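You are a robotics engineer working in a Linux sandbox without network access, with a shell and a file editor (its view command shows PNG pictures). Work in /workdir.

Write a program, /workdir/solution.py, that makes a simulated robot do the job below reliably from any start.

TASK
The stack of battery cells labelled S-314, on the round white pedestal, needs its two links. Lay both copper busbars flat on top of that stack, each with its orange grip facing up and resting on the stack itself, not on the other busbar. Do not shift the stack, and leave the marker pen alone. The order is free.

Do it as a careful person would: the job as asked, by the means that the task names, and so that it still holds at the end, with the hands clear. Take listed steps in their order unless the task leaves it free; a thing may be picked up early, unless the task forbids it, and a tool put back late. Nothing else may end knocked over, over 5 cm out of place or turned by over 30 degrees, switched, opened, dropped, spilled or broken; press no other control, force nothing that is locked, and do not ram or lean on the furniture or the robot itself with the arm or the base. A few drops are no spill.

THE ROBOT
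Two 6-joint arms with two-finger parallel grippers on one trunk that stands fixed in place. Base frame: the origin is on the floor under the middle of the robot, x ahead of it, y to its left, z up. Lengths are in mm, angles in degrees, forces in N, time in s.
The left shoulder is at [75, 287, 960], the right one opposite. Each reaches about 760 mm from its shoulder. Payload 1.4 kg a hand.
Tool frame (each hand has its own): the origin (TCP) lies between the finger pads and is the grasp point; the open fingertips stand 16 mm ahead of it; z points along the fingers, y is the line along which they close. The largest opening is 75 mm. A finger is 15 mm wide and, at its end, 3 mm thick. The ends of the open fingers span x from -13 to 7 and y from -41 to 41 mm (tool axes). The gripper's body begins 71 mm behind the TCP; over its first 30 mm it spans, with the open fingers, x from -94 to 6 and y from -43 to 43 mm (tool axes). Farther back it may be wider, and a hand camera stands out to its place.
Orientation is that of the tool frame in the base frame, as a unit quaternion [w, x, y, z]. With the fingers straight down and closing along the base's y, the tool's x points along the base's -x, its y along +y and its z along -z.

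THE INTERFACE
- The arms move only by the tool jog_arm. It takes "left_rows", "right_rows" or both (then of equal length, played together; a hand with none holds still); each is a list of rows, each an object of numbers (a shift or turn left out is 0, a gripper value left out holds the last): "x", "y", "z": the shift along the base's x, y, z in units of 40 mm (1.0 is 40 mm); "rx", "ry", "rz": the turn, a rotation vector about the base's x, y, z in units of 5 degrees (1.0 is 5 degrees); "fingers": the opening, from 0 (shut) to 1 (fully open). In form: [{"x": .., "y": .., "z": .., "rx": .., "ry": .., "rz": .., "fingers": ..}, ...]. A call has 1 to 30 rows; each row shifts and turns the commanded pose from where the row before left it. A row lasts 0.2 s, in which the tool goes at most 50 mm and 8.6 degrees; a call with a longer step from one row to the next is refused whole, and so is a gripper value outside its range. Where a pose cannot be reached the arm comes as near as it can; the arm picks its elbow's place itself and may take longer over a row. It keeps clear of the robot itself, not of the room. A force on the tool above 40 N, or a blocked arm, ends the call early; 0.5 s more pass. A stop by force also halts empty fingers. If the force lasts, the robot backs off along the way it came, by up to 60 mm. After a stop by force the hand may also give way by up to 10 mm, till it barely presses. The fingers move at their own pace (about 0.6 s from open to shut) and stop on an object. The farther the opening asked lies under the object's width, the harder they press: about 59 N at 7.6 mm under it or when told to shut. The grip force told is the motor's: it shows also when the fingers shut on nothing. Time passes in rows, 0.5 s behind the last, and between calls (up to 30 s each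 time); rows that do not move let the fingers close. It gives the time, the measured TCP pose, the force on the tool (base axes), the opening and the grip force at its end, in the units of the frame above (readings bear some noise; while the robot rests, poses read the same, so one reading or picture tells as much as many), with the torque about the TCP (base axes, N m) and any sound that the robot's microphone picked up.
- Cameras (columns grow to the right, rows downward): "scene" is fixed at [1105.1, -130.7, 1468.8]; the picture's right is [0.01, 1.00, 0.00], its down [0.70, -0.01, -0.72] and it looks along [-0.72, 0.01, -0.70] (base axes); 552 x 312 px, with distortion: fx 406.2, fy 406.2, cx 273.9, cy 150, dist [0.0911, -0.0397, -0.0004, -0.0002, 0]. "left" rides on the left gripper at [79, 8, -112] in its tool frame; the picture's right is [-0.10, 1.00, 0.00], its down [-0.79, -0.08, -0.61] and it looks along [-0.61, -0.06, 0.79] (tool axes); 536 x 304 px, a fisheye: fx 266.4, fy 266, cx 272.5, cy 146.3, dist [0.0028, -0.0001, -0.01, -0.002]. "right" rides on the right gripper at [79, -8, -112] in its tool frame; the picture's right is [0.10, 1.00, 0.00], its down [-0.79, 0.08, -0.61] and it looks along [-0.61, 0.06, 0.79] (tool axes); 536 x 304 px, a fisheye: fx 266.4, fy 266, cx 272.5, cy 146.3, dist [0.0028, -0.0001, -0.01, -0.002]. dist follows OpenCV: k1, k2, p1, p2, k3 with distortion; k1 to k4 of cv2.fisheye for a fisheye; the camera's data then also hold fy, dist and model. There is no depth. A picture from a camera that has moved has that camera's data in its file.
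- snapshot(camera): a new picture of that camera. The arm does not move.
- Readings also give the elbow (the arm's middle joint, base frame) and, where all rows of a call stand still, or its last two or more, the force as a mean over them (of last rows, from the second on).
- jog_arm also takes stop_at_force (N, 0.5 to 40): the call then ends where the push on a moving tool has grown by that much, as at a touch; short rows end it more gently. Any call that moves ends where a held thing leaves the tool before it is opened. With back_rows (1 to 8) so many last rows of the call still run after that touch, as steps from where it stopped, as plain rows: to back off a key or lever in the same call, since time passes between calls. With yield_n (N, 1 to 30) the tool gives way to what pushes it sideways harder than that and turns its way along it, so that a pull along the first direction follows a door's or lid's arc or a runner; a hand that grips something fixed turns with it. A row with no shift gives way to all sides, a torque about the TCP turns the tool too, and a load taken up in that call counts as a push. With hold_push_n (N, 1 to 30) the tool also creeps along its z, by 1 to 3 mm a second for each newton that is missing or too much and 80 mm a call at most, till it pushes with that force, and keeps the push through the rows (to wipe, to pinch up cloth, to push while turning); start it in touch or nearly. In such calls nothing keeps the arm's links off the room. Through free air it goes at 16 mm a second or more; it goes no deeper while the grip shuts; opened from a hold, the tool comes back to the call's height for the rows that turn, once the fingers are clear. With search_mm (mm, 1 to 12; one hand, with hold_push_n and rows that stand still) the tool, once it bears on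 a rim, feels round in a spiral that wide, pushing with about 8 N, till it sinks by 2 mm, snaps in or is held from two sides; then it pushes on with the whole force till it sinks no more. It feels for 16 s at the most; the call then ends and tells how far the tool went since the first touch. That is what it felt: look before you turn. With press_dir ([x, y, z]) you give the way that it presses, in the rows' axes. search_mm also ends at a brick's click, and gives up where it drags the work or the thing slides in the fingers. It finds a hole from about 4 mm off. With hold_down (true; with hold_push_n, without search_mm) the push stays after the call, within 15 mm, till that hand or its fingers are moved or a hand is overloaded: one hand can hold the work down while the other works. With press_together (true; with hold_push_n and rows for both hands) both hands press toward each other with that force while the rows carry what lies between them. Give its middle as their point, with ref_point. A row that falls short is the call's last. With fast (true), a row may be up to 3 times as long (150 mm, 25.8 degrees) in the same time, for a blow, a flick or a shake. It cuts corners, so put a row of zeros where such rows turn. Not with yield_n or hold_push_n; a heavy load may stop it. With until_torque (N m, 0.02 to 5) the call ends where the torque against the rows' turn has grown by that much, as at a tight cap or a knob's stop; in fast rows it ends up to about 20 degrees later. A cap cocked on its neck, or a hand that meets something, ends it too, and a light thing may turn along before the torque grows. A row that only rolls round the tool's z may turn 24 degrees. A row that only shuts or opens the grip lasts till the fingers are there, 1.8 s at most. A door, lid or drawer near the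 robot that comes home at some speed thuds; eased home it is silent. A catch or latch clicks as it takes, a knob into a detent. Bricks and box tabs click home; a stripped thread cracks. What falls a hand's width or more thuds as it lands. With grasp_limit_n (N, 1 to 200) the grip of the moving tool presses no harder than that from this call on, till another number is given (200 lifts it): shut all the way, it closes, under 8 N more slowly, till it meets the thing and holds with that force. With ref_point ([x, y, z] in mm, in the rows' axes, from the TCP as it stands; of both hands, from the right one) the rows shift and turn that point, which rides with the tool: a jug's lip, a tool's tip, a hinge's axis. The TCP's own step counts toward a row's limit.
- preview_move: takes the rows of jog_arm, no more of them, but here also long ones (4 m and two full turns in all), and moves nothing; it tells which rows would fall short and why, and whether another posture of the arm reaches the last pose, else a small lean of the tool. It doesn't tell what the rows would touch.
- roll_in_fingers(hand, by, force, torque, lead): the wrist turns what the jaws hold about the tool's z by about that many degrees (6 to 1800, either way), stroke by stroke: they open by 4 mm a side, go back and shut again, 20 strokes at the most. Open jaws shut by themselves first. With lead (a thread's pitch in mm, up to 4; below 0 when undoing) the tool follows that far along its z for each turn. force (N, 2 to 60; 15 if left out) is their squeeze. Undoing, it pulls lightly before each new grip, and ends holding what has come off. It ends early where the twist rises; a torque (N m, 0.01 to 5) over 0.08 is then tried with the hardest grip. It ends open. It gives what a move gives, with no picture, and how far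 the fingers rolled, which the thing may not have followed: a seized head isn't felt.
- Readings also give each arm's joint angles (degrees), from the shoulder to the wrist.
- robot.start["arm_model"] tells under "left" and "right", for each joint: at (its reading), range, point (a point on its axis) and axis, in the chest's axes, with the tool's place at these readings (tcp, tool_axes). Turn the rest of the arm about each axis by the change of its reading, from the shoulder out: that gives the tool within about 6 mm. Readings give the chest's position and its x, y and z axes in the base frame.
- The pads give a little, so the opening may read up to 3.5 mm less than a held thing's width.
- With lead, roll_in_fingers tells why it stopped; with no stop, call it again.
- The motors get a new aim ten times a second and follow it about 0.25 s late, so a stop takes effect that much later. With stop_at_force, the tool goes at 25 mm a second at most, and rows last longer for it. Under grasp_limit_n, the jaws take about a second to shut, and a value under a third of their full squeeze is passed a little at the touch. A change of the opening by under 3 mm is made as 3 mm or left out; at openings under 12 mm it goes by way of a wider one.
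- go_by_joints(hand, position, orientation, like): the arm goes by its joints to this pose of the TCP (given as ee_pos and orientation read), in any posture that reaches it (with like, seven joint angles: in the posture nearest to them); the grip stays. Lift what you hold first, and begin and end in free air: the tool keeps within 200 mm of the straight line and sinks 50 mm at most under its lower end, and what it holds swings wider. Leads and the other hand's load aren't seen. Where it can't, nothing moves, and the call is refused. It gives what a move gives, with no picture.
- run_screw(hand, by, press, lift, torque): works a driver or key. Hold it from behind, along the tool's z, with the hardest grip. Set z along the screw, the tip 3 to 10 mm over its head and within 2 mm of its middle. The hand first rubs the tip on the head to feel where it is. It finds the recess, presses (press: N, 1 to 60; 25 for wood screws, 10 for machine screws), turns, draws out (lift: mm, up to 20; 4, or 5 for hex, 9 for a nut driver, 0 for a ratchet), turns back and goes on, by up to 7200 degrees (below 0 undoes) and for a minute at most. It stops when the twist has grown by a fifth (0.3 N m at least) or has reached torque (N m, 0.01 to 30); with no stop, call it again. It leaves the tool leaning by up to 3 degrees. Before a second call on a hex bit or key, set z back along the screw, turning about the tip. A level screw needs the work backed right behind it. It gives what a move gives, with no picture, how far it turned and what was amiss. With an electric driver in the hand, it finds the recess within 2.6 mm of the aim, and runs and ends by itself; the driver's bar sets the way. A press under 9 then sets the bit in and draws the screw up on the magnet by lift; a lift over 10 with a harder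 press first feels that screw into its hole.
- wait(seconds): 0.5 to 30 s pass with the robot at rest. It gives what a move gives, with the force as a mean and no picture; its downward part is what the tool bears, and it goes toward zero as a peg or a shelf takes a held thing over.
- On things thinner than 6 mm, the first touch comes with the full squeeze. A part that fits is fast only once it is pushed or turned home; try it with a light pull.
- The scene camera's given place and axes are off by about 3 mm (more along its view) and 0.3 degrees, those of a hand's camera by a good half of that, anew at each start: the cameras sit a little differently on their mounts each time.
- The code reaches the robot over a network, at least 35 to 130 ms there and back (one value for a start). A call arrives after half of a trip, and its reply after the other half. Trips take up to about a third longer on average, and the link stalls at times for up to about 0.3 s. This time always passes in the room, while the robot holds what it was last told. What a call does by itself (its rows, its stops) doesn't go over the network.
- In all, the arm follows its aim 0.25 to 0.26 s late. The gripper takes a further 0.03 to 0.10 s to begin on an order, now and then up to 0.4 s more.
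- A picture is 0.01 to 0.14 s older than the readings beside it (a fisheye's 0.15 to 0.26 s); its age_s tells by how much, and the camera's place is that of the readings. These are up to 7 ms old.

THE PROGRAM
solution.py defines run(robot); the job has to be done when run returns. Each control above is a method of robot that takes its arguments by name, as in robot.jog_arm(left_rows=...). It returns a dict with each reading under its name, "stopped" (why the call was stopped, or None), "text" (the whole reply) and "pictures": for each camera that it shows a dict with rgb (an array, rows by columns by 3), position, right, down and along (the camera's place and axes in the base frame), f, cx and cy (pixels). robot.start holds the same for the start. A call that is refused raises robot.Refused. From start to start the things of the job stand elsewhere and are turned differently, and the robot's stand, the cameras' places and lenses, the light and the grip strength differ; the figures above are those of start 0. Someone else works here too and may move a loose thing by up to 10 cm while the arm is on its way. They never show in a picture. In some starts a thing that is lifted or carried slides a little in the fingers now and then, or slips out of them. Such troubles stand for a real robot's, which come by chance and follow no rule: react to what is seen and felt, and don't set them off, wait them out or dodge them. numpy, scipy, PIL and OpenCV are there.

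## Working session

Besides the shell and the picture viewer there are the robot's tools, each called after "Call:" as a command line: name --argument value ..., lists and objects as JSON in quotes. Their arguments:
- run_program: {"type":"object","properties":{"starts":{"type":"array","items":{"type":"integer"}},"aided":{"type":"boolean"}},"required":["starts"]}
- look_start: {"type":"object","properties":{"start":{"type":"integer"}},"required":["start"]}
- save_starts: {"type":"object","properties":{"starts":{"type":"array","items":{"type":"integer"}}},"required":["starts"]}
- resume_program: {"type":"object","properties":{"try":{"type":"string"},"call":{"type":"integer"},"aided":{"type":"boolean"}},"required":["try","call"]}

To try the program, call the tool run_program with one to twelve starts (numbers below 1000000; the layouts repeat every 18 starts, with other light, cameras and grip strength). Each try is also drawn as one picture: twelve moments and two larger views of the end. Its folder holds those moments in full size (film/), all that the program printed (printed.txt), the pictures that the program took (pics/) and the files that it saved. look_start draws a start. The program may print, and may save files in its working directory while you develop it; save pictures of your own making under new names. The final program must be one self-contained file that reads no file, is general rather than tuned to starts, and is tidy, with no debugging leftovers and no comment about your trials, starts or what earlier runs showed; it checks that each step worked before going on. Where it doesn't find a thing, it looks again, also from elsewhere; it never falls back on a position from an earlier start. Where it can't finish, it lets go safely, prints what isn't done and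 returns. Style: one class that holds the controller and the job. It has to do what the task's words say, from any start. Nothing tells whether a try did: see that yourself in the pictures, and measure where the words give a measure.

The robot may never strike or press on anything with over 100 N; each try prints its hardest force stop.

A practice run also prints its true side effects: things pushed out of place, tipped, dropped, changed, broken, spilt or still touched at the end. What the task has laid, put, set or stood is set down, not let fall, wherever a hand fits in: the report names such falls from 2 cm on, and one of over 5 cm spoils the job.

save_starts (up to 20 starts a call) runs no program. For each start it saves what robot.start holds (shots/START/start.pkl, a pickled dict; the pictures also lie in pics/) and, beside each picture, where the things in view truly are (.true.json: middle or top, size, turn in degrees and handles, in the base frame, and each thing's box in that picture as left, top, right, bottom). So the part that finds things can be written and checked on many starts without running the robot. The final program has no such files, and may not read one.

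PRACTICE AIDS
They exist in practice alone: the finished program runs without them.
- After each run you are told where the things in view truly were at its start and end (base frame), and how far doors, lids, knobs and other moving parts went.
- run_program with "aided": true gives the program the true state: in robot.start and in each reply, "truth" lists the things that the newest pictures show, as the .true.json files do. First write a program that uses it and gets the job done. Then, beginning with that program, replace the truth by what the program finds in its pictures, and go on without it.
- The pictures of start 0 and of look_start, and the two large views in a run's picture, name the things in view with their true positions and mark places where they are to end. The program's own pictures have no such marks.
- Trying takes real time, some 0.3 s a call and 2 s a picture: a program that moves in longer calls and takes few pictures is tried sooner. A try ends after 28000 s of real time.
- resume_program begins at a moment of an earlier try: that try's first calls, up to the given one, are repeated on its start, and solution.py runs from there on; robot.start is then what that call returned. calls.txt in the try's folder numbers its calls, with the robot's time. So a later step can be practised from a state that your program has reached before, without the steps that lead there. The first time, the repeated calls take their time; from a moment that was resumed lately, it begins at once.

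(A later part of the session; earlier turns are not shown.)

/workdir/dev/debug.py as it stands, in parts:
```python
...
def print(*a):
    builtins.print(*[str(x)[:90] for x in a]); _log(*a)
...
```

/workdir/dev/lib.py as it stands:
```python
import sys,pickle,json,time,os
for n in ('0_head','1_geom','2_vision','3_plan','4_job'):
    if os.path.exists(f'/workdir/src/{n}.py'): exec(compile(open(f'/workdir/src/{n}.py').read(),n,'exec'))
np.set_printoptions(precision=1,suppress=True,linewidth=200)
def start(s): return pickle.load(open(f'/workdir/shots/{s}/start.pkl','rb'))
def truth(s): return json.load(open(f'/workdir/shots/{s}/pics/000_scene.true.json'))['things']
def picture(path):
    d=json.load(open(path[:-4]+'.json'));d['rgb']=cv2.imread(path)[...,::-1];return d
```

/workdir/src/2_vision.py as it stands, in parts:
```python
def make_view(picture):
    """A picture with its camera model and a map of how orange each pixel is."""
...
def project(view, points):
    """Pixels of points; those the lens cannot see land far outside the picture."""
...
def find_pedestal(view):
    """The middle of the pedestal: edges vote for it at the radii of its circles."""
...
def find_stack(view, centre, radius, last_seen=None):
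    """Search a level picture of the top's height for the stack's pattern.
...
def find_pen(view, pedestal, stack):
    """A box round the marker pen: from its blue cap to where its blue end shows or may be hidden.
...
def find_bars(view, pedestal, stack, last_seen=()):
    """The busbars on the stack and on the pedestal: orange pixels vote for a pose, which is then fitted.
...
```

View /workdir/runs/061_start216/film.png

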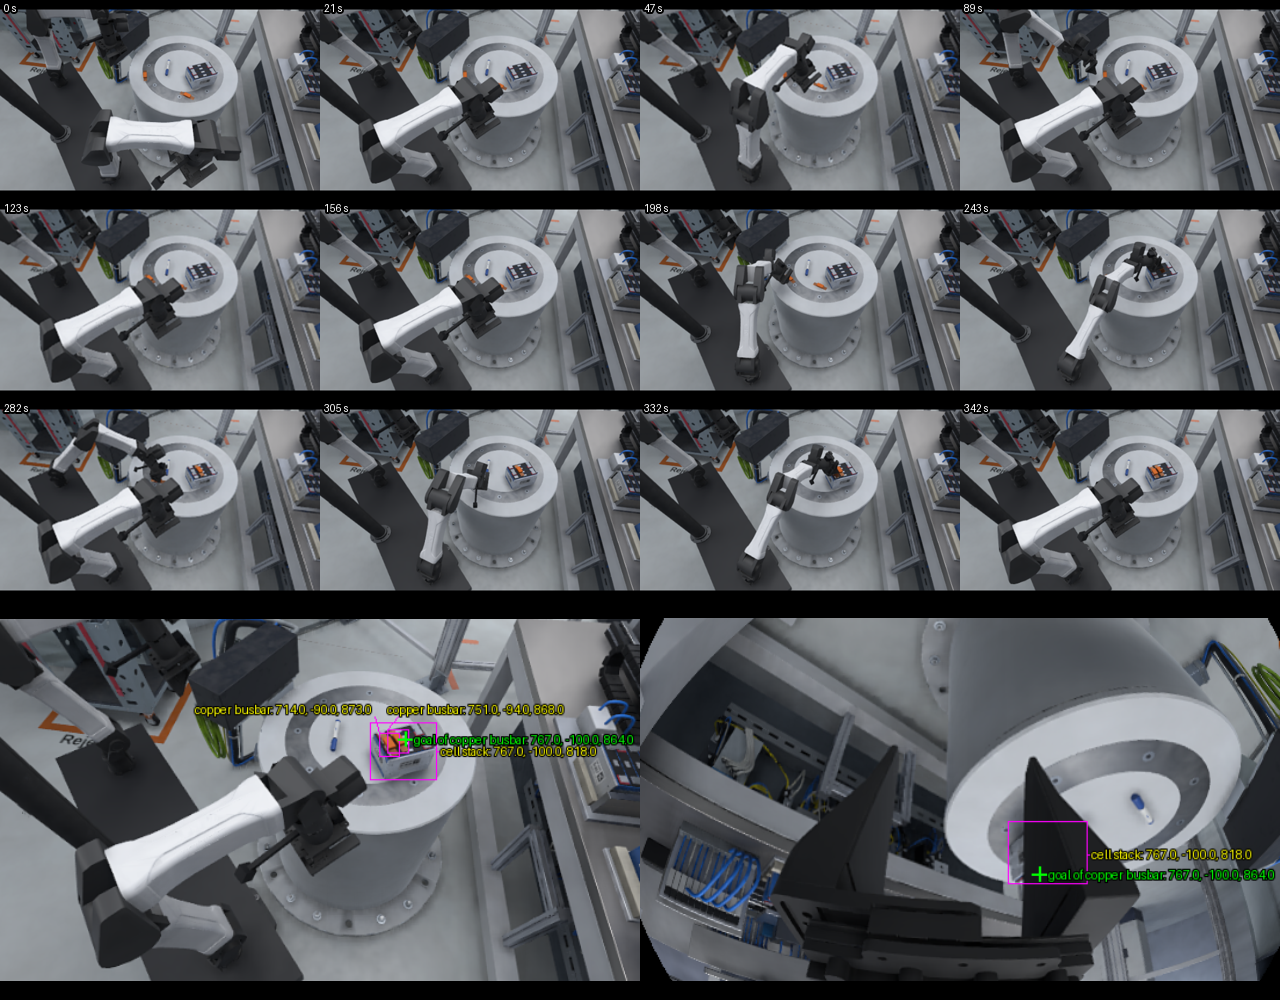

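```bash
cd /workdir; cat > dev/t22.py <<'E'
exec(open('dev/lib.py').read())
import glob
d=sys.argv[1]; P=sorted(glob.glob(d+'/pics/*scene.png'))
v=make_view(picture(P[1]));ped=find_pedestal(v);st=find_stack(v,ped,330)
for p in P[1:int(sys.argv[2])]:
    v=make_view(picture(p)); pen=find_pen(v,ped,st)
    print(p[-13:-10],'pen',pen and (pen.cap[:2],pen.sure),' | '.join(f"{b.p} y{b.yaw:.0f} r{b.roll} m{b.misfit:.2f} s{b.seen:.2f}" for b in find_bars(v,ped,st)))
E
python3 dev/t22.py runs/061_start216 26; ls runs/061_start216/pics/*.png | xargs -n1 basename | head -50 | tr '\n' ' '
```

```text
004 pen (array([629.9,  70.2]), True) [507.4 148.9 770. ] y55 r0 m0.40 s1.06 | [ 619.5 -149.5  770. ] y111 r0 m0.16 s1.06
007 pen (array([629.9,  70.2]), True) [505.8 145.4 770. ] y62 r0 m0.29 s1.06
011 pen (array([629.9,  70.2]), True) [504.8 144.5 770. ] y59 r0 m0.26 s1.06 | [638.1 -78.8 770. ] y91 r0 m0.45 s1.05
014 pen None 
018 pen (array([629.9,  70.2]), True) [507.1 148.2 770. ] y59 r0 m0.36 s1.06
019 pen (array([629.9,  70.2]), True) [507.1 148.2 770. ] y59 r0 m0.36 s1.06
027 pen (array([629.9,  70.2]), True) [630.8 -66.3 770. ] y113 r0 m0.09 s1.05
032 pen (array([629.4,  70. ]), True) [505.9 146.6 770. ] y-123 r0 m0.30 s1.06
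033 pen (array([629.9,  70.2]), True) [505.7 146.4 770. ] y57 r0 m0.29 s1.06
040 pen (array([629.4,  70. ]), True) [504.5 144.2 770. ] y59 r0 m0.28 s1.06
059 pen (array([630.4,  70.7]), True) 
071 pen (array([629.9,  70.2]), True) [513.1  99.9 770. ] y98 r0 m0.13 s1.04
072 pen (array([629.9,  70.2]), True) [513.1  99.9 770. ] y98 r0 m0.13 s1.04
078 pen (array([629.9,  70.2]), True) [513.7  89.6 770. ] y87 r0 m0.32 s1.04 | [630.9 -66.4 770. ] y113 r0 m0.09 s1.05
080 pen (array([629.9,  70.2]), True) [512.8  99.3 770. ] y96 r0 m0.11 s1.04
081 pen (array([629.9,  70.2]), True) [512.6  99.4 770. ] y96 r0 m0.11 s1.04
087 pen (array([629.9,  70.2]), True) [516.2  96.9 770. ] y90 r0 m0.27 s1.04
089 pen (array([629.9,  70.2]), True) [514.1 100.8 770. ] y99 r0 m0.17 s1.04
090 pen (array([629.9,  70.2]), True) [514.  100.6 770. ] y99 r0 m0.16 s1.04
096 pen (array([630.4,  70.7]), True) [513.8  88.4 770. ] y87 r0 m0.37 s1.04 | [630.8 -66.4 770. ] y113 r0 m0.09 s1.05
098 pen (array([629.9,  70.2]), True) [513.8 100.6 770. ] y-81 r0 m0.16 s1.04
099 pen (array([629.9,  70.2]), True) [513.7 100.6 770. ] y99 r0 m0.15 s1.04
105 pen None 
121 pen None 
129 pen None 
000_left.png 000_right.png 000_scene.png 004_scene.png 007_scene.png 008_right.png 011_scene.png 014_scene.png 015_right.png 018_scene.png 019_scene.png 022_right.png 027_scene.png 032_scene.png 033_scene.png 036_right.png 040_scene.png 041_left.png 043_left.png 052_left.png 055_left.png 058_left.png 059_scene.png 071_scene.png 072_scene.png 074_right.png 078_scene.png 080_scene.png 081_scene.png 083_right.png 087_scene.png 089_scene.png 090_scene.png 092_right.png 096_scene.png 098_scene.png 099_scene.png 101_right.png 105_scene.png 106_right.png 108_right.png 114_right.png 117_right.png 120_right.png 121_scene.png 129_scene.png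 133_scene.png 134_scene.png 136_scene.png 137_left.png xargs: basename: terminated by signal 13
```

```bash
cd /workdir; cat > dev/t23.py <<'E'
exec(open('dev/lib.py').read())
d='runs/061_start216/pics/'
rows=[]
for n in ('004','027','033'):
    v=make_view(picture(d+n+'_scene.png'))
    o=np.repeat((np.clip(v.orange,0,1.5)/1.5*255).astype(np.uint8)[...,None],3,2)
    rows.append(np.hstack([v.rgb[...,::-1],o]))
    print(n,v.position,v.level,project(v,np.array([[631,-66,777.],[507,148,777]])))
cv2.imwrite('m0.png',cv2.resize(np.vstack(rows),None,fx=1.3,fy=1.3))
E
python3 dev/t23.py
```

```text
004 [ 119.2 -539.8 1648.8] 171.0 [[310.3 130.6]
 [249.7 110.2]]
027 [ 119.2 -539.8 1648.8] 168.33333 [[310.3 130.6]
 [249.7 110.2]]
033 [ 119.2 -539.8 1648.8] 171.0 [[310.3 130.6]
 [249.7 110.2]]
```

View /workdir/m0.png

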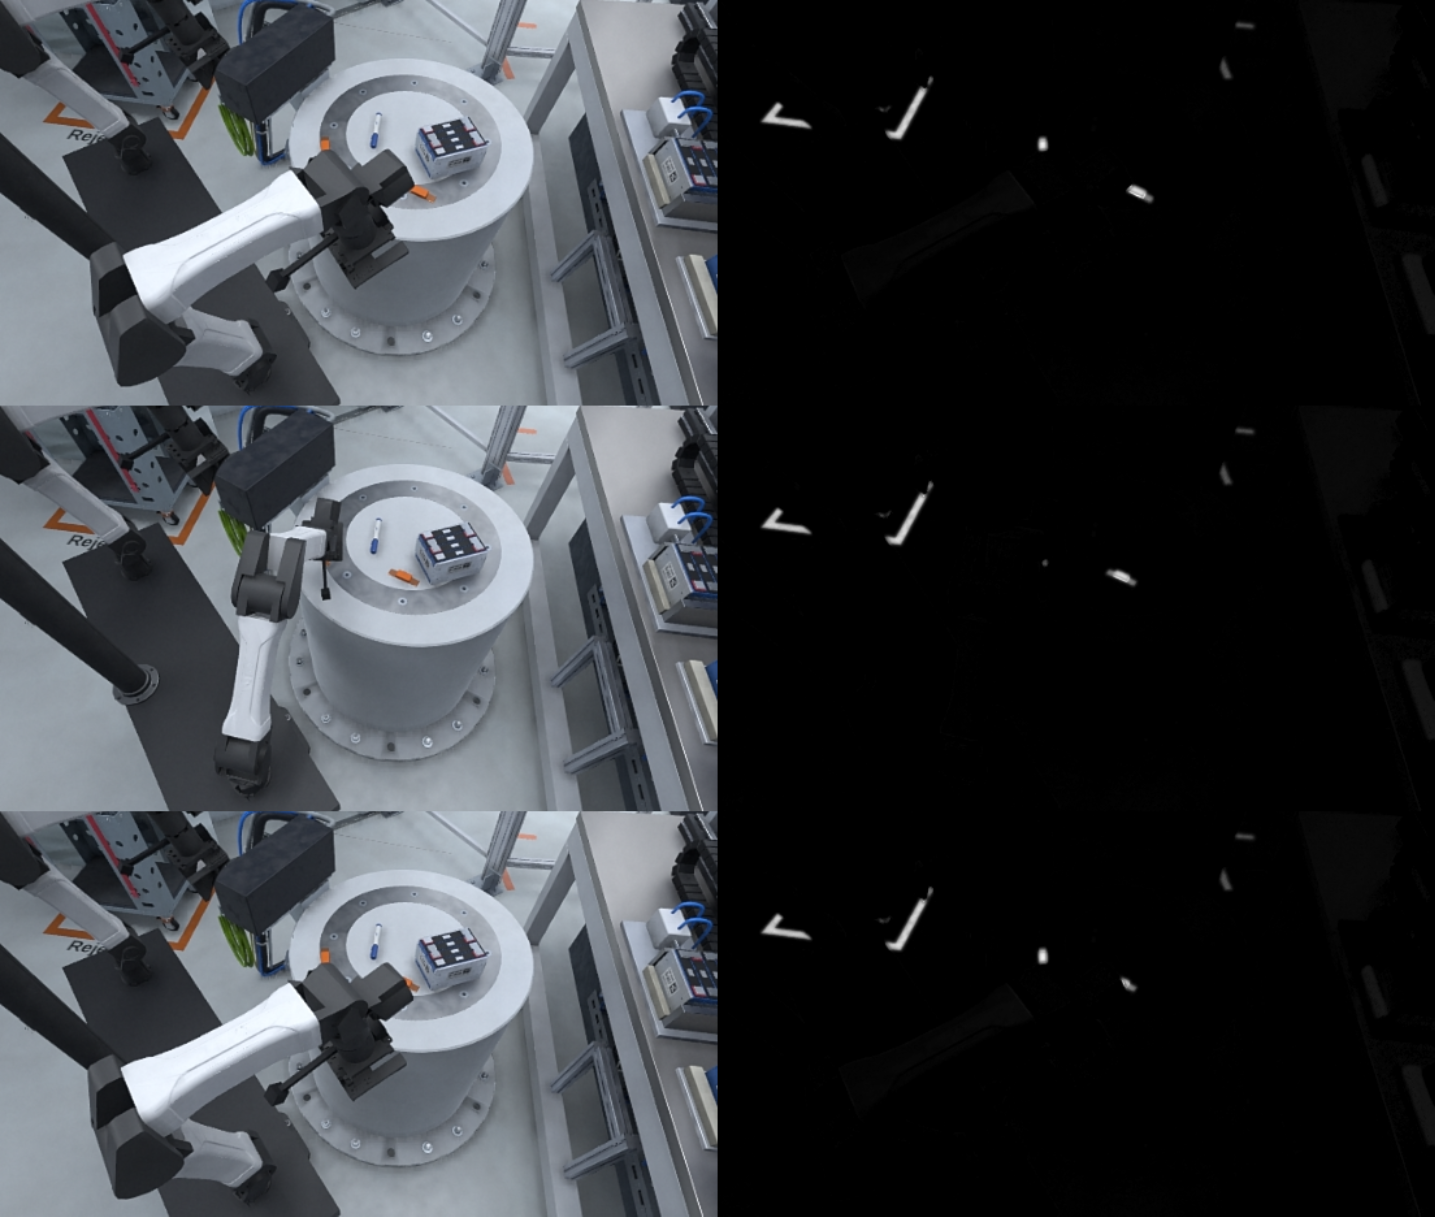

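```bash
cd /workdir && md5sum solution.py && wc -l src/*.py && cat src/0_head.py src/1_geom.py
```

```text
078d17de69e2caa3bcaabfde58b58acf  solution.py
   57 src/0_head.py
   94 src/1_geom.py
  426 src/2_vision.py
  315 src/3_plan.py
  546 src/4_job.py
 1438 total
"""Lay both copper busbars flat, grip up, on the cell stack on the pedestal.

The scene camera finds the pedestal, the stack, the busbars and the pen, and
checks each laying; the hand cameras guide each grasp.  The stack can stand at
the very end of the arms' reach, so the hand works leaning forward and holds a
busbar by the ends of its grip.  A busbar that the laying arm cannot take that
way is first set down on the pedestal where it can.  One that has slipped is
taken anew; if need be, it is first drawn into the open and turned grip up.

Lengths are in mm and angles in degrees.  A busbar's pose is that of the middle
of its footprint, with x along it and z up; its roll about x is 0 for grip up.
"""
from types import SimpleNamespace as Record

import cv2
import numpy as np
from scipy.spatial.transform import Rotation

HANDS = ("left", "right")
UP = np.array([0.0, 0.0, 1.0])

# The work.
PEDESTAL_Z = 770.0
PEDESTAL_RINGS = (187.0, 265.0, 358.0)      # steel ring inside, outside, rim
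PEDESTAL_RADIUS = PEDESTAL_RINGS[2]
STACK_HALF = np.array([75.0, 60.0])
CELL_Z, TERMINAL_Z = 861.0, 866.0           # a raised row of terminals runs across each end of the top
STACK_Z = (CELL_Z + TERMINAL_Z) / 2
TERMINAL_ROW = (44.5, 66.5)                 # from the stack's middle
BAR_HALF = np.array([45.0, 12.5])
GRIP_HALF = np.array([22.0, 12.5])
BAR_HEIGHT = 14.0
TAB_HEIGHT = 2.5
ROLLS = (0, 90, -90, 180)                   # the ways in which a busbar can lie
PEN_HEIGHT, PEN_CAP_AREA = 20.0, 800.0
HOUSING = Record(offset=np.array([-190.0, 390.0, 0.0]), yaw=17.0, half=(215.0, 85.0), top=960.0)    # by the pedestal

# The arms.  Joints: swing, shoulder, elbow, wrist pitch, wrist yaw, roll.
FOOT = {"left": np.array([60.0, 300.0, 960.0]), "right": np.array([60.0, -300.0, 960.0])}
SHOULDER_OUT, UPPER_ARM, FOREARM, FOREARM_KINK, WRIST_LINK = 20.0, 264.0, 252.24, 13.76, 74.0
WRIST_TO_TCP = np.array([44.0, 0.0, 166.3])
JOINT_LOW = np.array([-120.0, -60.0, 2.0, -85.0, -80.0, -112.0])
JOINT_HIGH = np.array([120.0, 115.0, 165.0, 86.0, 80.0, 112.0])
LONGEST_STRETCH = 509.0                     # shoulder to wrist, the elbow still a little bent
FINGERS_DOWN = np.diag([-1.0, 1.0, -1.0])
FINGERTIP = np.array([7.0, 0.0, 16.0])      # its lower corner, in the tool frame
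FULL_OPENING, EMPTY_WIDTH = 75.0, 1.0
PEDESTAL_TILT = 49.0                        # leaning farther, the camera would touch the pedestal
LOOKING_TILT = 55.0                         # leaning farther, the camera looks over what lies before the fingers
LAYING_TILTS = (66.0, 70.0, 74.0, 78.0, 82.0)
OVERTURN = 112.0                            # tipped this far onto its end, an upturned busbar falls grip up
TOPPLE = 52.0                               # rolled back this far, so does one that stands on its side
FINGER_ROOM = 28.0                          # the fingers open this much wider than what they take
CRUISE_Z = 1000.0                           # an empty hand travels above everything
HEADROOM = 35.0                             # a loaded one this far above what it passes
CROWDED = 90.0                              # at this cost of the second slot, the first busbar is laid anew
MOST_STEPS, MOST_REPEATS = 60, 10           # in all, and of one setback in a row


def changed(record, **values):
    return Record(**{**vars(record), **values})


def turn(axes, angles):
    """Rotation matrices for intrinsic turns; angles may carry leading axes."""
    angles = np.asarray(angles, float)
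    lead = angles.shape if len(axes) == 1 else angles.shape[:-1]
    flat = Rotation.from_euler(axes, angles.reshape(-1, len(axes)), degrees=True)
    return flat.as_matrix().reshape(*lead, 3, 3)


def rotation_vector(R):
    return Rotation.from_matrix(R).as_rotvec(degrees=True)


def from_rotation_vector(v):
    return Rotation.from_rotvec(v, degrees=True).as_matrix()


def lean(heading, tilt):
    """Tool axes with the fingers leaning by tilt from straight down toward heading."""
    return turn("ZY", np.stack(np.broadcast_arrays(heading, -np.asarray(tilt)), -1)) @ FINGERS_DOWN


def tilt_of(R):
    return np.degrees(np.arccos(np.clip(-R[2, 2], -1, 1)))


def bearing(v):
    return np.degrees(np.arctan2(v[..., 1], v[..., 0]))


def direction(angle):
    a = np.radians(angle)
    return np.stack([np.cos(a), np.sin(a), 0 * a], -1)


def wrap(angle, period=360.0):
    return (angle + period / 2) % period - period / 2


def lack(value, wanted):
    """The square of what a value lacks."""
    return np.maximum(wanted - value, 0) ** 2


def box(half_x, half_y, z0, z1):
    return np.array([[a * half_x, b * half_y, z] for a in (-1, 1) for b in (-1, 1) for z in (z0, z1)])


def carried(points, p, R):
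    """Where points that ride with the poses p, R are."""
    return p[..., None, :] + points @ np.swapaxes(R, -1, -2)


def box_distance(points, centre, yaw, half, top):
    """Signed distance of points from an upright box that reaches up to top."""
    d, e = points - centre, direction(yaw)
    u = np.abs(d[..., 0] * e[..., 0] + d[..., 1] * e[..., 1]) - half[0]
    v = np.abs(d[..., 1] * e[..., 0] - d[..., 0] * e[..., 1]) - half[1]
    w = points[..., 2] - top
    outside = np.sqrt(np.maximum(u, 0) ** 2 + np.maximum(v, 0) ** 2 + np.maximum(w, 0) ** 2)
    return outside + np.minimum(np.maximum(np.maximum(u, v), w), 0)


def inverse_kinematics(hand, p, R):
    """Joint angles for tool poses, and the shoulder-to-wrist stretch they need."""
    wrist = p - R @ WRIST_TO_TCP - FOOT[hand]
    swing = bearing(wrist)
    Q = turn("Z", -swing) @ R @ FINGERS_DOWN
    pitch = np.arctan2(-Q[..., 0, 2], Q[..., 2, 2])
    yaw = np.arcsin(np.clip(-Q[..., 1, 2], -1, 1))
    roll = np.arctan2(Q[..., 1, 0], Q[..., 1, 1])
    out = np.hypot(wrist[..., 0], wrist[..., 1]) - SHOULDER_OUT - WRIST_LINK * np.sin(pitch)
    up = wrist[..., 2] + WRIST_LINK * np.cos(pitch)
    stretch = np.hypot(out, up)
    span = np.clip(stretch, 100.0, LONGEST_STRETCH)
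    bend = np.arccos((span ** 2 - UPPER_ARM ** 2 - FOREARM ** 2) / (2 * UPPER_ARM * FOREARM))
    shoulder = np.arctan2(out, up) - np.arctan2(FOREARM * np.sin(bend), UPPER_ARM + FOREARM * np.cos(bend))
    shoulder, elbow, pitch = np.degrees(shoulder), np.degrees(bend) + FOREARM_KINK, np.degrees(pitch)
    joints = [swing, shoulder, elbow, 180 - pitch - shoulder - elbow, np.degrees(yaw), np.degrees(roll)]
    return np.stack(joints, -1), stretch


def forward_kinematics(hand, q):
    pitch = 180 - q[1] - q[2] - q[3]
    a = np.radians([q[1], q[1] + q[2] - FOREARM_KINK, 180 - pitch])
    links = np.array([UPPER_ARM, FOREARM, WRIST_LINK])
    wrist = FOOT[hand] + (SHOULDER_OUT + links @ np.sin(a)) * direction(q[0]) + (links @ np.cos(a)) * UP
    R = turn("Z", q[0]) @ turn("YXZ", [-pitch, q[4], q[5]]) @ FINGERS_DOWN
    return wrist + R @ WRIST_TO_TCP, R
```

```bash
cd /workdir && cat src/4_job.py
```

```text
class Setback(Exception):
    """A step did not go as planned; the job looks again and goes on from there."""


class BusbarJob:
    """The controller of the two arms, and the job that they do."""

    def __init__(self, robot):
        self.robot, self.state = robot, robot.start
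        self.troubles = (Setback, robot.Refused, np.linalg.LinAlgError, cv2.error)
        self.aim = {hand: self.pose(hand) for hand in HANDS}        # the commanded poses
        self.sense = {hand: np.zeros(6) for hand in HANDS}          # the way each joint last went
        self.bias = {hand: np.zeros(6) for hand in HANDS}           # how far each joint settles off its aim
        self.resting = set()
        self.world = Record(view=None, pedestal=None, stack=None, pen=None, bars=[], failures=[])
        self.hold = None                                            # the busbar in hand, in the tool frame
        self.layer = None                                           # the hand that works on the stack
        self.offset = {hand: Record(p=np.zeros(3), yaw=0.0, measured=False) for hand in HANDS}  # see plan_slot
        self.corrected = None                                       # a busbar whose roll a hand camera has put right
        self.before_fall = None                                     # the other busbars, while one lies as it fell

    # Moving

    def pose(self, hand):
        w, x, y, z = self.state[hand + "_orientation"]
        return np.array(self.state[hand + "_ee_pos"], float), Rotation.from_quat([x, y, z, w]).as_matrix()

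    def width(self, hand):
        return self.state[hand + "_gripper_width"]

    def joints(self, hand):
        return inverse_kinematics(hand, *self.pose(hand))[0]

    def aim_for(self, hand, q):
        """The pose to command so that the joints, held back by their friction, come to rest at q."""
        dead_band = np.array([0.2, max(0.5, 0.3 + 0.85 * np.sin(np.radians(q[1]))), 0.5, 0.5, 0.3, 0.3])
        return forward_kinematics(hand, q + self.bias[hand] + self.sense[hand] * dead_band)

    def command(self, hand, aims, opening=None):
        """Lead the commanded pose through these aims, and let the arm settle."""
        rows, last = [], self.aim[hand]
        for aim in aims:
            row = np.r_[(aim[0] - last[0]) / 40, rotation_vector(aim[1] @ last[1].T) / 5]
            pieces = int(max(np.linalg.norm(row[:3]) / 1.2, np.linalg.norm(row[3:]) / 1.65)) + 1
            rows += [dict(zip(("x", "y", "z", "rx", "ry", "rz"), (row / pieces).tolist())) for _ in range(pieces)]
            last = aim
        rows.append({"x": 0.0})
        if opening is not None:
            rows[0]["fingers"] = float(opening / FULL_OPENING)
        self.resting.discard(hand)
        for first in range(0, len(rows), 30):
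            self.state = self.robot.jog_arm(**{hand + "_rows": rows[first:first + 30]})
            if self.state["stopped"]:
                for each in HANDS:      # a stop makes the measured pose the commanded one, for both hands
                    self.aim[each], self.sense[each] = self.pose(each), np.zeros(6)
                raise Setback(self.state["stopped"])
            if "out of reach" in self.state["text"]:
                self.aim[hand] = self.aim_for(hand, self.joints(hand))
                raise Setback(f"the {hand} arm could not follow")
        self.aim[hand] = last

    def move(self, hand, poses, step, opening=None, in_free_air=True):
        """Go through these poses by step a row; in free air, learn from where the joints come to rest."""
        (p, R), q, aims = self.pose(hand), self.joints(hand), []
        for goal_p, goal_R in poses:
            shift, spin = goal_p - p, rotation_vector(goal_R @ R.T)
            count = int(max(np.linalg.norm(shift) / step, np.linalg.norm(spin) / 6.0)) + 1
            for part in np.arange(1, count + 1) / count:
                before, q = q, inverse_kinematics(hand, p + part * shift, from_rotation_vector(part * spin) @ R)[0]
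                q = np.clip(q, JOINT_LOW, JOINT_HIGH)
                self.sense[hand] = np.clip(self.sense[hand] + (q - before) / 0.15, -1, 1)
                aims.append(self.aim_for(hand, q))
            p, R = goal_p, goal_R
        self.command(hand, aims, opening)
        if in_free_air:
            short = np.clip(q - self.joints(hand), -1.5, 1.5) * (0, 1, 1, 1, 0, 0)
            self.bias[hand] = np.clip(self.bias[hand] + 0.35 * short, -1.5, 1.5)

    def lift(self, hand, height):
        p, R = self.pose(hand)
        self.move(hand, [(p + height * UP, R)], step=9.0, in_free_air=height > 0)

    def travel(self, hand, p, R, opening=None, by_way_of=None):
        """Go to a pose in free air: an empty hand high above everything, a loaded one just clear of it."""
        outline, headroom, lowest = hand_outline(FULL_OPENING), HEADROOM, CRUISE_Z
        things = obstacles(self.world) if self.world.stack else []
        loaded = self.hold is not None and self.hold.hand == hand
        if loaded:
            outline = np.vstack([outline, carried(BAR_OUTLINE, self.hold.p, self.hold.R)])
            headroom, lowest = HEADROOM + self.hold.sag, PEDESTAL_Z
        poses = [self.pose(hand)]
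        for goal in filter(None, (by_way_of, (p, R))):
            poses += route(hand, poses[-1], goal, outline, things, headroom, lowest)
        self.move(hand, poses[1:] + [(p, R)], step=22.0 if loaded else 35.0, opening=opening)
        reached = forward_kinematics(hand, inverse_kinematics(hand, p, R)[0])[0]
        if np.linalg.norm(self.pose(hand)[0] - reached) > 25:
            raise Setback(f"the {hand} hand did not get where it was sent")

    def rest(self):
        """Put each hand away before its shoulder, clear of the other arm and of the scene camera's view."""
        for hand in HANDS:
            if hand not in self.resting:
                self.travel(hand, FOOT[hand] + (215.0, 0.0, 70.0), lean(0.0, 15.0))
                self.resting.add(hand)

    def touch_down(self, hand, p, R, start, gently=False):
        """Lower the hand from start above this pose till it no longer follows for two steps; then ease the push.

        Going gently, one step is enough where the hand is about as low as expected.
        """
        step = 3.5 if gently else 4.0
        self.move(hand, [(p + start * UP, R)], step=5.0, in_free_air=False)
        heights = [self.pose(hand)[0][2]]
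        self.lift(hand, -step)
        for _ in np.arange(start, -35, -step):
            heights.append(self.pose(hand)[0][2])
            steps = 1 if gently and heights[-1] < p[2] + 3.5 else 2
            if len(heights) > steps and heights[-1 - steps] - heights[-1] < 0.35 * step * steps:
                self.sense[hand] = np.zeros(6)
                self.command(hand, [self.aim_for(hand, self.joints(hand))])
                return
            self.command(hand, [(self.aim[hand][0] - step * UP, self.aim[hand][1])])
        raise Setback("the hand met nothing where it was to touch down")

    # Looking

    def look(self, camera):
        """A new view, with the pixels marked that a working hand covers."""
        view = make_view(self.robot.snapshot(camera=camera)["pictures"][camera])
        if camera in HANDS:
            view.covered = view.grey < 0.3 * view.level
            return view
        for hand in set(HANDS) - self.resting:
            outline = hand_outline(FULL_OPENING)
            if self.hold is not None and self.hold.hand == hand:
                outline = np.vstack([outline, carried(BAR_OUTLINE * (1.2, 1.8, 1), self.hold.p, self.hold.R)])
            view.covered |= grow(outline_mask(view, carried(outline, *self.pose(hand))), 5)
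        return view

    def search(self, finder):
        """Look with the scene camera, then from several places with each hand's, till the finder has a result."""
        world = self.world
        found, target = finder(world.view), world.stack.p if world.stack else world.pedestal
        if found is None:
            found = finder(self.look("scene"))
        for hand in ("right", "left"):
            for swing in -np.sign(FOOT[hand][1]) * np.array([25.0, 45.0, 5.0]):
                if found is None:
                    lookout = FOOT[hand] + 400 * direction(swing) + 55 * UP
                    heading = swing if target is None else bearing(target - lookout)
                    self.travel(hand, lookout, lean(heading, 22.0), FULL_OPENING)
                    found = finder(self.aligned(self.look(hand)))
            self.rest()
        return found

    def aligned(self, view):
        """A hand camera's view, turned so that it shows the stack or the pedestal where that is known to be."""
        stack, pedestal, corners = self.world.stack, self.world.pedestal, box(*STACK_HALF, 0, 0)[::2]
        view.covered &= view.blue < 0.4
        seen = None if pedestal is None else find_pedestal(view)
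        if seen is not None and np.linalg.norm(seen - pedestal) < 90:
            turn_view(view, seen + corners, pedestal + corners)
        for _ in range(2 * bool(stack)):
            seen = find_stack(view, stack.p, 90, stack)
            if seen:
                yaw = stack.yaw + wrap(seen.yaw - stack.yaw, 180)
                turn_view(view, carried(corners, seen.p, turn("Z", yaw)),
                          carried(corners, stack.p, turn("Z", stack.yaw)))
        return view

    def survey(self):
        """Find everything anew, with the arms out of the way."""
        def sure_pen_in(view):
            pen = find_pen(view, world.pedestal, world.stack)
            if pen and (pen.sure or not world.pen or np.linalg.norm(pen.cap - world.pen.cap) > 20):
                world.pen = pen
            return pen if pen and pen.sure else None

        def missing_bar_in(view):
            return next((bar for bar in find_bars(view, world.pedestal, world.stack)
                         if bar.p[2] < STACK_Z and bar.seen > 0.5
                         and all(np.linalg.norm(bar.p - known.p) > 35 for known in world.bars)), None)

        world, last = self.world, changed(self.world)
        self.rest()
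        world.view, world.stack, world.bars = self.look("scene"), None, []
        if world.pedestal is None:
            world.pedestal = self.search(find_pedestal)
        if world.pedestal is not None:
            world.stack = self.search(lambda view: find_stack(view, world.pedestal, PEDESTAL_RADIUS - 25, last.stack))
        if world.stack is None:
            raise Setback("the stack was not found")
        if not sure_pen_in(world.view) and last.stack is None:
            self.search(sure_pen_in)
        world.bars = [bar for bar in find_bars(world.view, world.pedestal, world.stack, last.bars) if bar.seen > 0.4]
        if len(world.bars) < 2:
            world.bars += filter(None, [self.search(missing_bar_in)])
        if len(world.bars) < 2 and len(self.laid()) == len(world.bars):
            raise Setback("a busbar was not found")
        if self.corrected:
            world.bars = [self.corrected if same_place(bar, self.corrected) else bar for bar in world.bars]

    def moved_since_survey(self):
        """Take in what the scene camera shows around a working hand; tell whether something lies elsewhere now."""
        world, view = self.world, self.look("scene")
        stack = fit_stack(view, world.stack.p, world.stack.yaw)
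        if stack is None or stack.score < 0.75:
            stack = find_stack(view, world.stack.p, 130, world.stack)
        moved = bool(stack) and stack.score > 0.8 and not same_place(stack, world.stack)
        if moved:
            world.stack = stack
        pen = find_pen(view, world.pedestal, world.stack)
        if pen and world.pen and not is_hidden(view, world.pen.cap) and np.linalg.norm(pen.cap - world.pen.cap) > 20:
            world.pen, moved = pen, True
        found = [bar for bar in find_bars(view, world.pedestal, world.stack, world.bars)
                 if bar.misfit < 0.3 and bar.seen > 0.7]
        new = [bar for bar in found if not any(same_place(bar, old) for old in world.bars)]
        for old in list(world.bars):
            if new and not is_hidden(view, old.p) and not any(same_place(bar, old) for bar in found):
                world.bars = [bar for bar in world.bars if bar is not old] + [new.pop()]
                moved = True
        return moved

    def laid(self):
        """The busbars that lie well on the stack, but for one that has just fallen there."""
        return [bar for bar in self.world.bars if is_laid(self.world, bar)
                and (self.before_fall is None or any(same_place(bar, old) for old in self.before_fall))]

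    # Taking a busbar

    def choose_grasp(self):
        """The easiest grasp on any busbar left; one that needs no setting down in between comes first."""
        world, laid = self.world, self.laid()
        loose = [bar for bar in world.bars if not any(bar is other for other in laid)]
        costs = {hand: plan_slot(changed(world, bars=laid), nominal_hold(hand), self.offset[hand]).cost
                 - 10 * (hand == self.layer) for hand in HANDS}
        self.layer = min(costs, key=costs.get)
        if costs[self.layer] > CROWDED and laid:
            loose = laid
        loose = [bar for bar in loose if bar.p[2] == STACK_Z] or loose
        grasps = [grasp for bar in loose for hand in HANDS for grasp in plan_ways(world, bar, hand)]
        for grasp in grasps:
            grasp.cost += 14 * (grasp.hand != self.layer or not grasp.by_ends)
            grasp.cost += 20 * sum(old.hand == grasp.hand and old.kind == grasp.kind
                                   and same_place(old.bar, grasp.bar) for old in world.failures)
        grasp = min(grasps, key=lambda grasp: grasp.cost)
        awkward = grasp.cost > 100 or any(same_place(old.bar, grasp.bar) for old in world.failures)
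        if awkward and self.before_fall is not None and is_laid(world, grasp.bar):
            self.before_fall = None
            raise Setback("a busbar has to stay where it fell on the stack")
        if not np.isfinite(grasp.cost):
            raise Setback("no hand can reach the busbar")
        return grasp

    def sight(self, grasp, expected, slack, rolls=(), needed=True):
        """The busbar to be grasped as the hand camera shows it, in the frame of the arm's readings."""
        def fit(roll):
            bar = locate_bar(view, expected.p, expected.R, roll, slack, view.covered)
            if beside and not (bar and bar.misfit < 0.06):
                bar = locate_bar(view, expected.p, expected.R, roll, slack, view.covered, beside=beside)
            twist = np.linalg.norm(rotation_vector(bar.R @ grasp.bar_R.T)) if bar else np.inf
            return changed(bar, misfit=bar.misfit + (twist / 80) ** 2) if twist < 20 else None

        view = self.look(grasp.hand)
        beside = [Record(p=(bar.p - grasp.bar.p) @ grasp.bar_R, R=grasp.bar_R.T @ bar.R, roll=bar.roll)
                  for bar in self.world.bars if bar is not grasp.bar]
        found = fit_any_roll(fit, grasp.roll, rolls)
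        if found is None and needed:
            raise Setback("the busbar is not where it was seen")
        return found or expected

    def come_near(self, grasp, opening):
        """Bring the hand before the busbar, and check with its camera where and how that lies."""
        self.world.failures.append(grasp)
        p, R = viewpoint(grasp.p, grasp.heading), grasp.R
        if grasp.tilt > LOOKING_TILT:
            p, R = drawn_back(grasp.hand, p + 15 * UP, lean(grasp.heading, LOOKING_TILT - 3))
        self.travel(grasp.hand, p, R, opening)
        if self.moved_since_survey():
            raise Setback("something has been moved")
        bar = self.sight(grasp, Record(p=grasp.bar.p, R=grasp.bar_R), (20, 20, 20, 4, 4, 8), ROLLS)
        if bar.roll != grasp.roll:
            self.world.failures.pop()
            self.corrected = changed(grasp.bar, roll=bar.roll, R=grasp.bar_R, yaw=bearing(grasp.bar_R[:, 0]))
            raise Setback("the busbar lies another way up than it seemed from afar")
        return bar

    def guided(self, grasp, bar, shift):
        """The arm's reading that has the hand shifted so from its planned pose, going by the busbar as seen."""
        p, twist = self.pose(grasp.hand)[0], bar.R @ grasp.bar_R.T
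        return within_reach(grasp.hand, p + grasp.p - grasp.bar.p + shift - (p - bar.p) @ twist, twist @ grasp.R)

    def push(self, push):
        """Stroke a busbar with shut fingers; the next survey tells what came of it."""
        hand, (start, touch, *rest) = push.hand, push.stroke
        bar = self.come_near(push, FULL_OPENING)
        self.move(hand, [self.guided(push, bar, shift) for shift in (start + 35 * UP, start, touch)],
                  step=6.0, opening=0.0, in_free_air=False)
        p, R = self.pose(hand)
        self.move(hand, [(p + shift - touch, R) for shift in (*rest, rest[-1] + 40 * UP)], step=6.0)

    def approach(self, grasp):
        """Guide the open fingers round the grip by the hand camera; gives the busbar as last seen.

        A hand that has to lean too far for that goes by its first look, by its offset, and by touch.
        """
        hand, ahead, wanted = grasp.hand, direction(grasp.heading), grasp.p - grasp.bar.p
        bar = self.come_near(grasp, grasp_width(grasp.by_ends, grasp.roll) + FINGER_ROOM)
        blind = grasp.tilt > LOOKING_TILT
        if blind and self.offset[hand].measured:
            p, yaw = self.pose(hand)[0], bearing(grasp.bar_R[:, 0])
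            height = self.guided(grasp, bar, np.zeros(3))[0][2] - grasp.p[2]
            bar.R, bar.yaw = turn("Z", yaw - bar.yaw) @ bar.R, yaw
            bar.p = p + bar.R @ grasp.bar_R.T @ (grasp.bar.p + np.r_[self.offset[hand].p[:2], height] - p)
        tolerance = np.add((6.5, 8, 7.5) if grasp.by_ends else (9, 8, 9.5), 3 * blind * UP)
        allowance = -2 * ahead          # for how far the fingertips slide as they touch down
        for touching in (False, True) * 3:
            p, twist = self.pose(hand)[0], bar.R @ grasp.bar_R.T
            goal = self.guided(grasp, bar, allowance + (0 if touching else (22 + 10 * blind) * UP - 10 * ahead))
            if touching:
                self.touch_down(hand, *goal, start=7.0 if grasp.by_ends and not blind else 10.0, gently=True)
            else:
                self.move(hand, [goal], step=10.0)
            shift = self.pose(hand)[0] - p
            bar.p = bar.p + shift - twist @ shift
            if not blind:
                slack = (10, 10, 10, 0, 0, 8) if touching else (10, 10, 10, 4, 4, 8)
                bar = self.sight(grasp, bar, slack, needed=not touching)
            (p, R), twist = self.pose(hand), bar.R @ grasp.bar_R.T
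            miss = (p + R @ FINGERTIP - bar.p) @ twist - wanted - grasp.R @ FINGERTIP
            if touching and np.all(np.abs(miss @ turn("Z", grasp.heading)) < tolerance):
                return bar
            if touching and miss[2] > BAR_HEIGHT:
                raise Setback("something is in the fingers' way")
            allowance -= 0.6 * touching * np.clip(miss @ ahead, -10, 10) * ahead
        raise Setback("the fingers did not get round the grip")

    def take(self, grasp):
        """Grasp a busbar and lift it."""
        hand = grasp.hand
        bar = self.approach(grasp)
        if bar.roll % 180:
            self.lift(hand, 8.0)        # leaves room for the lower finger to open, once the hand is rolled
        self.command(hand, [], opening=0.0)
        if abs(self.width(hand) - grasp_width(grasp.by_ends, bar.roll)) > 7:
            raise Setback("the fingers did not close on the grip")
        self.world.failures.pop()
        self.before_fall = self.corrected = None
        p, R = self.pose(hand)
        twist = R.T @ turn("Z", bar.yaw) @ bar.R.T @ R      # the hand's true axes in those that are read
        self.hold = Record(hand=hand, by_ends=grasp.by_ends, roll=bar.roll, width=self.width(hand),
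                           p=twist @ ((bar.p - p) @ R * (1, 0, 1)), R=twist @ R.T @ bar.R,
                           twist=twist, sag=bar.p[2] - grasp.bar.p[2], taken_at=(p, R), setbacks=0)
        if not self.offset[hand].measured:
            self.offset[hand].p = 0.7 * (bar.p - grasp.bar.p) * (1, 1, 0) + 5 * UP
        self.world.bars = [other for other in self.world.bars if other is not grasp.bar]
        self.lift(hand, HEADROOM)
        self.check_hold()

    def check_grip(self):
        if abs(self.width(self.hold.hand) - self.hold.width) > 8:
            raise Setback("the busbar has slipped")

    def check_hold(self):
        """Measure how the busbar sits in the fingers now."""
        self.check_grip()
        hold = self.hold
        view, (p, R) = self.look(hold.hand), self.pose(hold.hand)
        R = R @ hold.twist.T
        bar = locate_bar(view, p + R @ hold.p, R @ hold.R, hold.roll, (8, 8, 8, 10, 10, 10), view.covered)
        if bar:
            hold.p, hold.R = (bar.p - p) @ R, R.T @ bar.R

    # Setting it down

    def release_pose(self, target, above=0.0, level=False):
        """The arm's reading that has the held busbar at or above its target."""
        hold, offset = self.hold, self.offset[self.hold.hand]
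        place, yaw = target.p + (hold.sag + above) * UP, target.yaw
        if target.p[2] > PEDESTAL_Z:
            place, yaw = place + offset.p, yaw + offset.yaw
        return release_poses(hold, place, yaw, tilt_of(hold.R) if level else target.tilt)

    def hover(self, plan):
        """Carry the busbar, level where the arm allows, to above the place that plan gives; plan anew on changes."""
        hand = self.hold.hand
        for _ in range(3):
            target = plan()
            if not np.isfinite(target.cost):
                raise Setback("there is no place for the busbar within reach")
            p, R = self.release_pose(target, HEADROOM)
            level = drawn_back(hand, *self.release_pose(target, HEADROOM, level=True))
            direct = self.hold.roll or np.linalg.norm(p - self.pose(hand)[0]) < 80
            self.travel(hand, p, R, by_way_of=None if direct else level)
            before = self.hold.R
            self.check_hold()
            if not self.moved_since_survey() and np.linalg.norm(rotation_vector(self.hold.R @ before.T)) < 10:
                return target
        raise Setback("things do not stay where they were seen")

    def set_down(self, p, R, start):
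        """Lower the held busbar till it bears on something, at about the height expected."""
        hand = self.hold.hand
        self.touch_down(hand, p, R, start)
        if self.pose(hand)[0][2] > p[2] + start + 4:
            raise Setback("the busbar met something above its place")

    def let_go(self):
        """Open the fingers on the busbar that has been set down, and lift them off it or draw them from under it."""
        hand, roll, self.hold = self.hold.hand, self.hold.roll, None
        self.command(hand, [], opening=min(self.width(hand) + (FINGER_ROOM if roll else 18), FULL_OPENING))
        if roll % 180:
            p, R = self.pose(hand)
            self.move(hand, [(p - 30 * R[:, 2], R)], step=9.0, in_free_air=False)
        self.lift(hand, 30.0)

    def set_aside(self):
        """Set the busbar down grip up on the pedestal, where the laying hand can take it by its ends."""
        hand = self.hold.hand
        spot = self.hover(lambda: plan_spot(self.world, self.hold, self.layer, self.pose(hand)[0]))
        self.set_down(*self.release_pose(spot), start=24.0 if self.hold.roll else 12.0)
        self.let_go()

    def put_back(self):
        """Set whatever the fingers hold down where it was taken, however it hangs in them."""
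        hand, (p, R) = self.hold.hand, self.hold.taken_at
        self.lift(hand, 25.0)
        self.travel(hand, p + 60 * UP, R)
        self.touch_down(hand, p, R, start=48.0)
        self.let_go()

    def measure_held(self, slot):
        """Where the scene camera shows that the busbar, touching the stack, will come to lie; None if it is hidden."""
        view, (p, R), offset = self.look("scene"), self.pose(self.hold.hand), self.offset[self.hold.hand]
        bar = Record(p=p + R @ self.hold.p - offset.p, R=turn("Z", -offset.yaw) @ R @ self.hold.R)
        fingers, height = view.covered & (view.grey < 0.45 * view.level), slot.p[2]
        for _ in range(2):
            origin = np.r_[bar.p[:2], height - settling(bar.R)[2]]
            bar = locate_bar(view, origin, bar.R, 0, (14, 14, 0, 0, 0, 10), fingers, self.world.bars)
            if bar is None or bar.seen < 0.68:
                return None
            place = bar.p + settling(bar.R)
            height = bearing_height(self.world.stack, place, bar.yaw)
        return Record(p=place, yaw=bar.yaw)

    @staticmethod
    def correct(offset, slot, bar):
        """Take a busbar's miss of its slot into the offset; gives how much it matters."""
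        miss, turned = (bar.p - slot.p) * (1, 1, 0), wrap(bar.yaw - slot.yaw, 180)
        gain = 0.65 if offset.measured else 1.0
        offset.p, offset.yaw, offset.measured = offset.p - gain * miss, offset.yaw - gain * turned, True
        return np.hypot(miss @ direction(slot.yaw + 90), 0.7 * miss @ direction(slot.yaw)) + 0.5 * abs(turned)

    def lay(self):
        """Set the busbar on the stack, and let go once the scene camera shows it in its slot.

        Where the hand hides it, it goes by the arm's readings, and is checked once the hand is away.
        """
        hand, offset, slot = self.hold.hand, self.offset[self.hold.hand], None
        for allowed in (3.5, 4.0, 4.5, 5.5, 7.0, 9.0):
            if slot is None or inverse_kinematics(hand, *self.release_pose(slot))[1] > LONGEST_STRETCH + 1:
                slot = self.hover(lambda: plan_slot(self.world, self.hold, offset))
            self.move(hand, [self.release_pose(slot, 25.0)], step=10.0)
            p, R = self.release_pose(slot)
            self.set_down(p, R, start=12.0)
            self.check_grip()
            offset.p[2] += self.pose(hand)[0][2] - p[2]
            bar = self.measure_held(slot)
            if bar is None:
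                self.let_go()
                self.survey()
                bar = min(self.world.bars, key=lambda bar: np.linalg.norm(bar.p - slot.p), default=None)
                if bar and np.linalg.norm(bar.p - slot.p) < 30:
                    self.correct(offset, slot, bar)
                return
            if self.correct(offset, slot, bar) < allowed:
                self.let_go()
                return
            self.lift(hand, 25.0)
        raise Setback("the busbar did not come to its slot")

    # The job

    def recover(self, giving_up=False):
        """After a setback: put back a busbar that is held badly or keeps failing, and free the fingers."""
        hold = self.hold
        if hold is not None:
            self.command(hold.hand, [], opening=0.0)
            if self.width(hold.hand) > EMPTY_WIDTH:
                hold.setbacks += 1
                if giving_up or hold.setbacks > 1 or abs(self.width(hold.hand) - hold.width) > 8:
                    self.put_back()
                return
            self.hold, self.before_fall = None, self.world.bars
        for hand in set(HANDS) - self.resting:
            if EMPTY_WIDTH < self.width(hand) < 55:
                self.command(hand, [], opening=self.width(hand) + 18)

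    def step(self):
        """Do the next thing that is needed; gives True once both busbars are seen in place."""
        if self.hold is None:
            self.survey()
            if len(self.laid()) == 2:
                return True
            grasp = self.choose_grasp()
            if grasp.stroke is not None:
                self.push(grasp)
                return False
            self.take(grasp)
        if self.hold.hand == self.layer and self.hold.by_ends:
            self.lay()
        else:
            self.set_aside()
        return False

    def give_up(self, reason):
        """Leave everything safe, and tell what is not done."""
        try:
            self.recover(giving_up=True)
            self.rest()
        except self.troubles as setback:
            print(f"The hands could not be put away: {setback}.")
        print(f"Not done: {2 - len(self.laid())} of the two busbars not seen lying on the stack ({reason}).")

    def work(self):
        setbacks = []
        for _ in range(MOST_STEPS):
            try:
                if setbacks:
                    self.recover()
                if self.step():
                    print("Both busbars lie on the stack.")
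                    return
                setbacks = []
            except self.troubles as setback:
                print(f"Setback: {setback}.")
                setbacks.append(str(setback))
                if setbacks.count(setbacks[-1]) >= MOST_REPEATS:
                    break
        self.give_up(setbacks[-1] if setbacks else "it took too many tries")


def run(robot):
    BusbarJob(robot).work()
```

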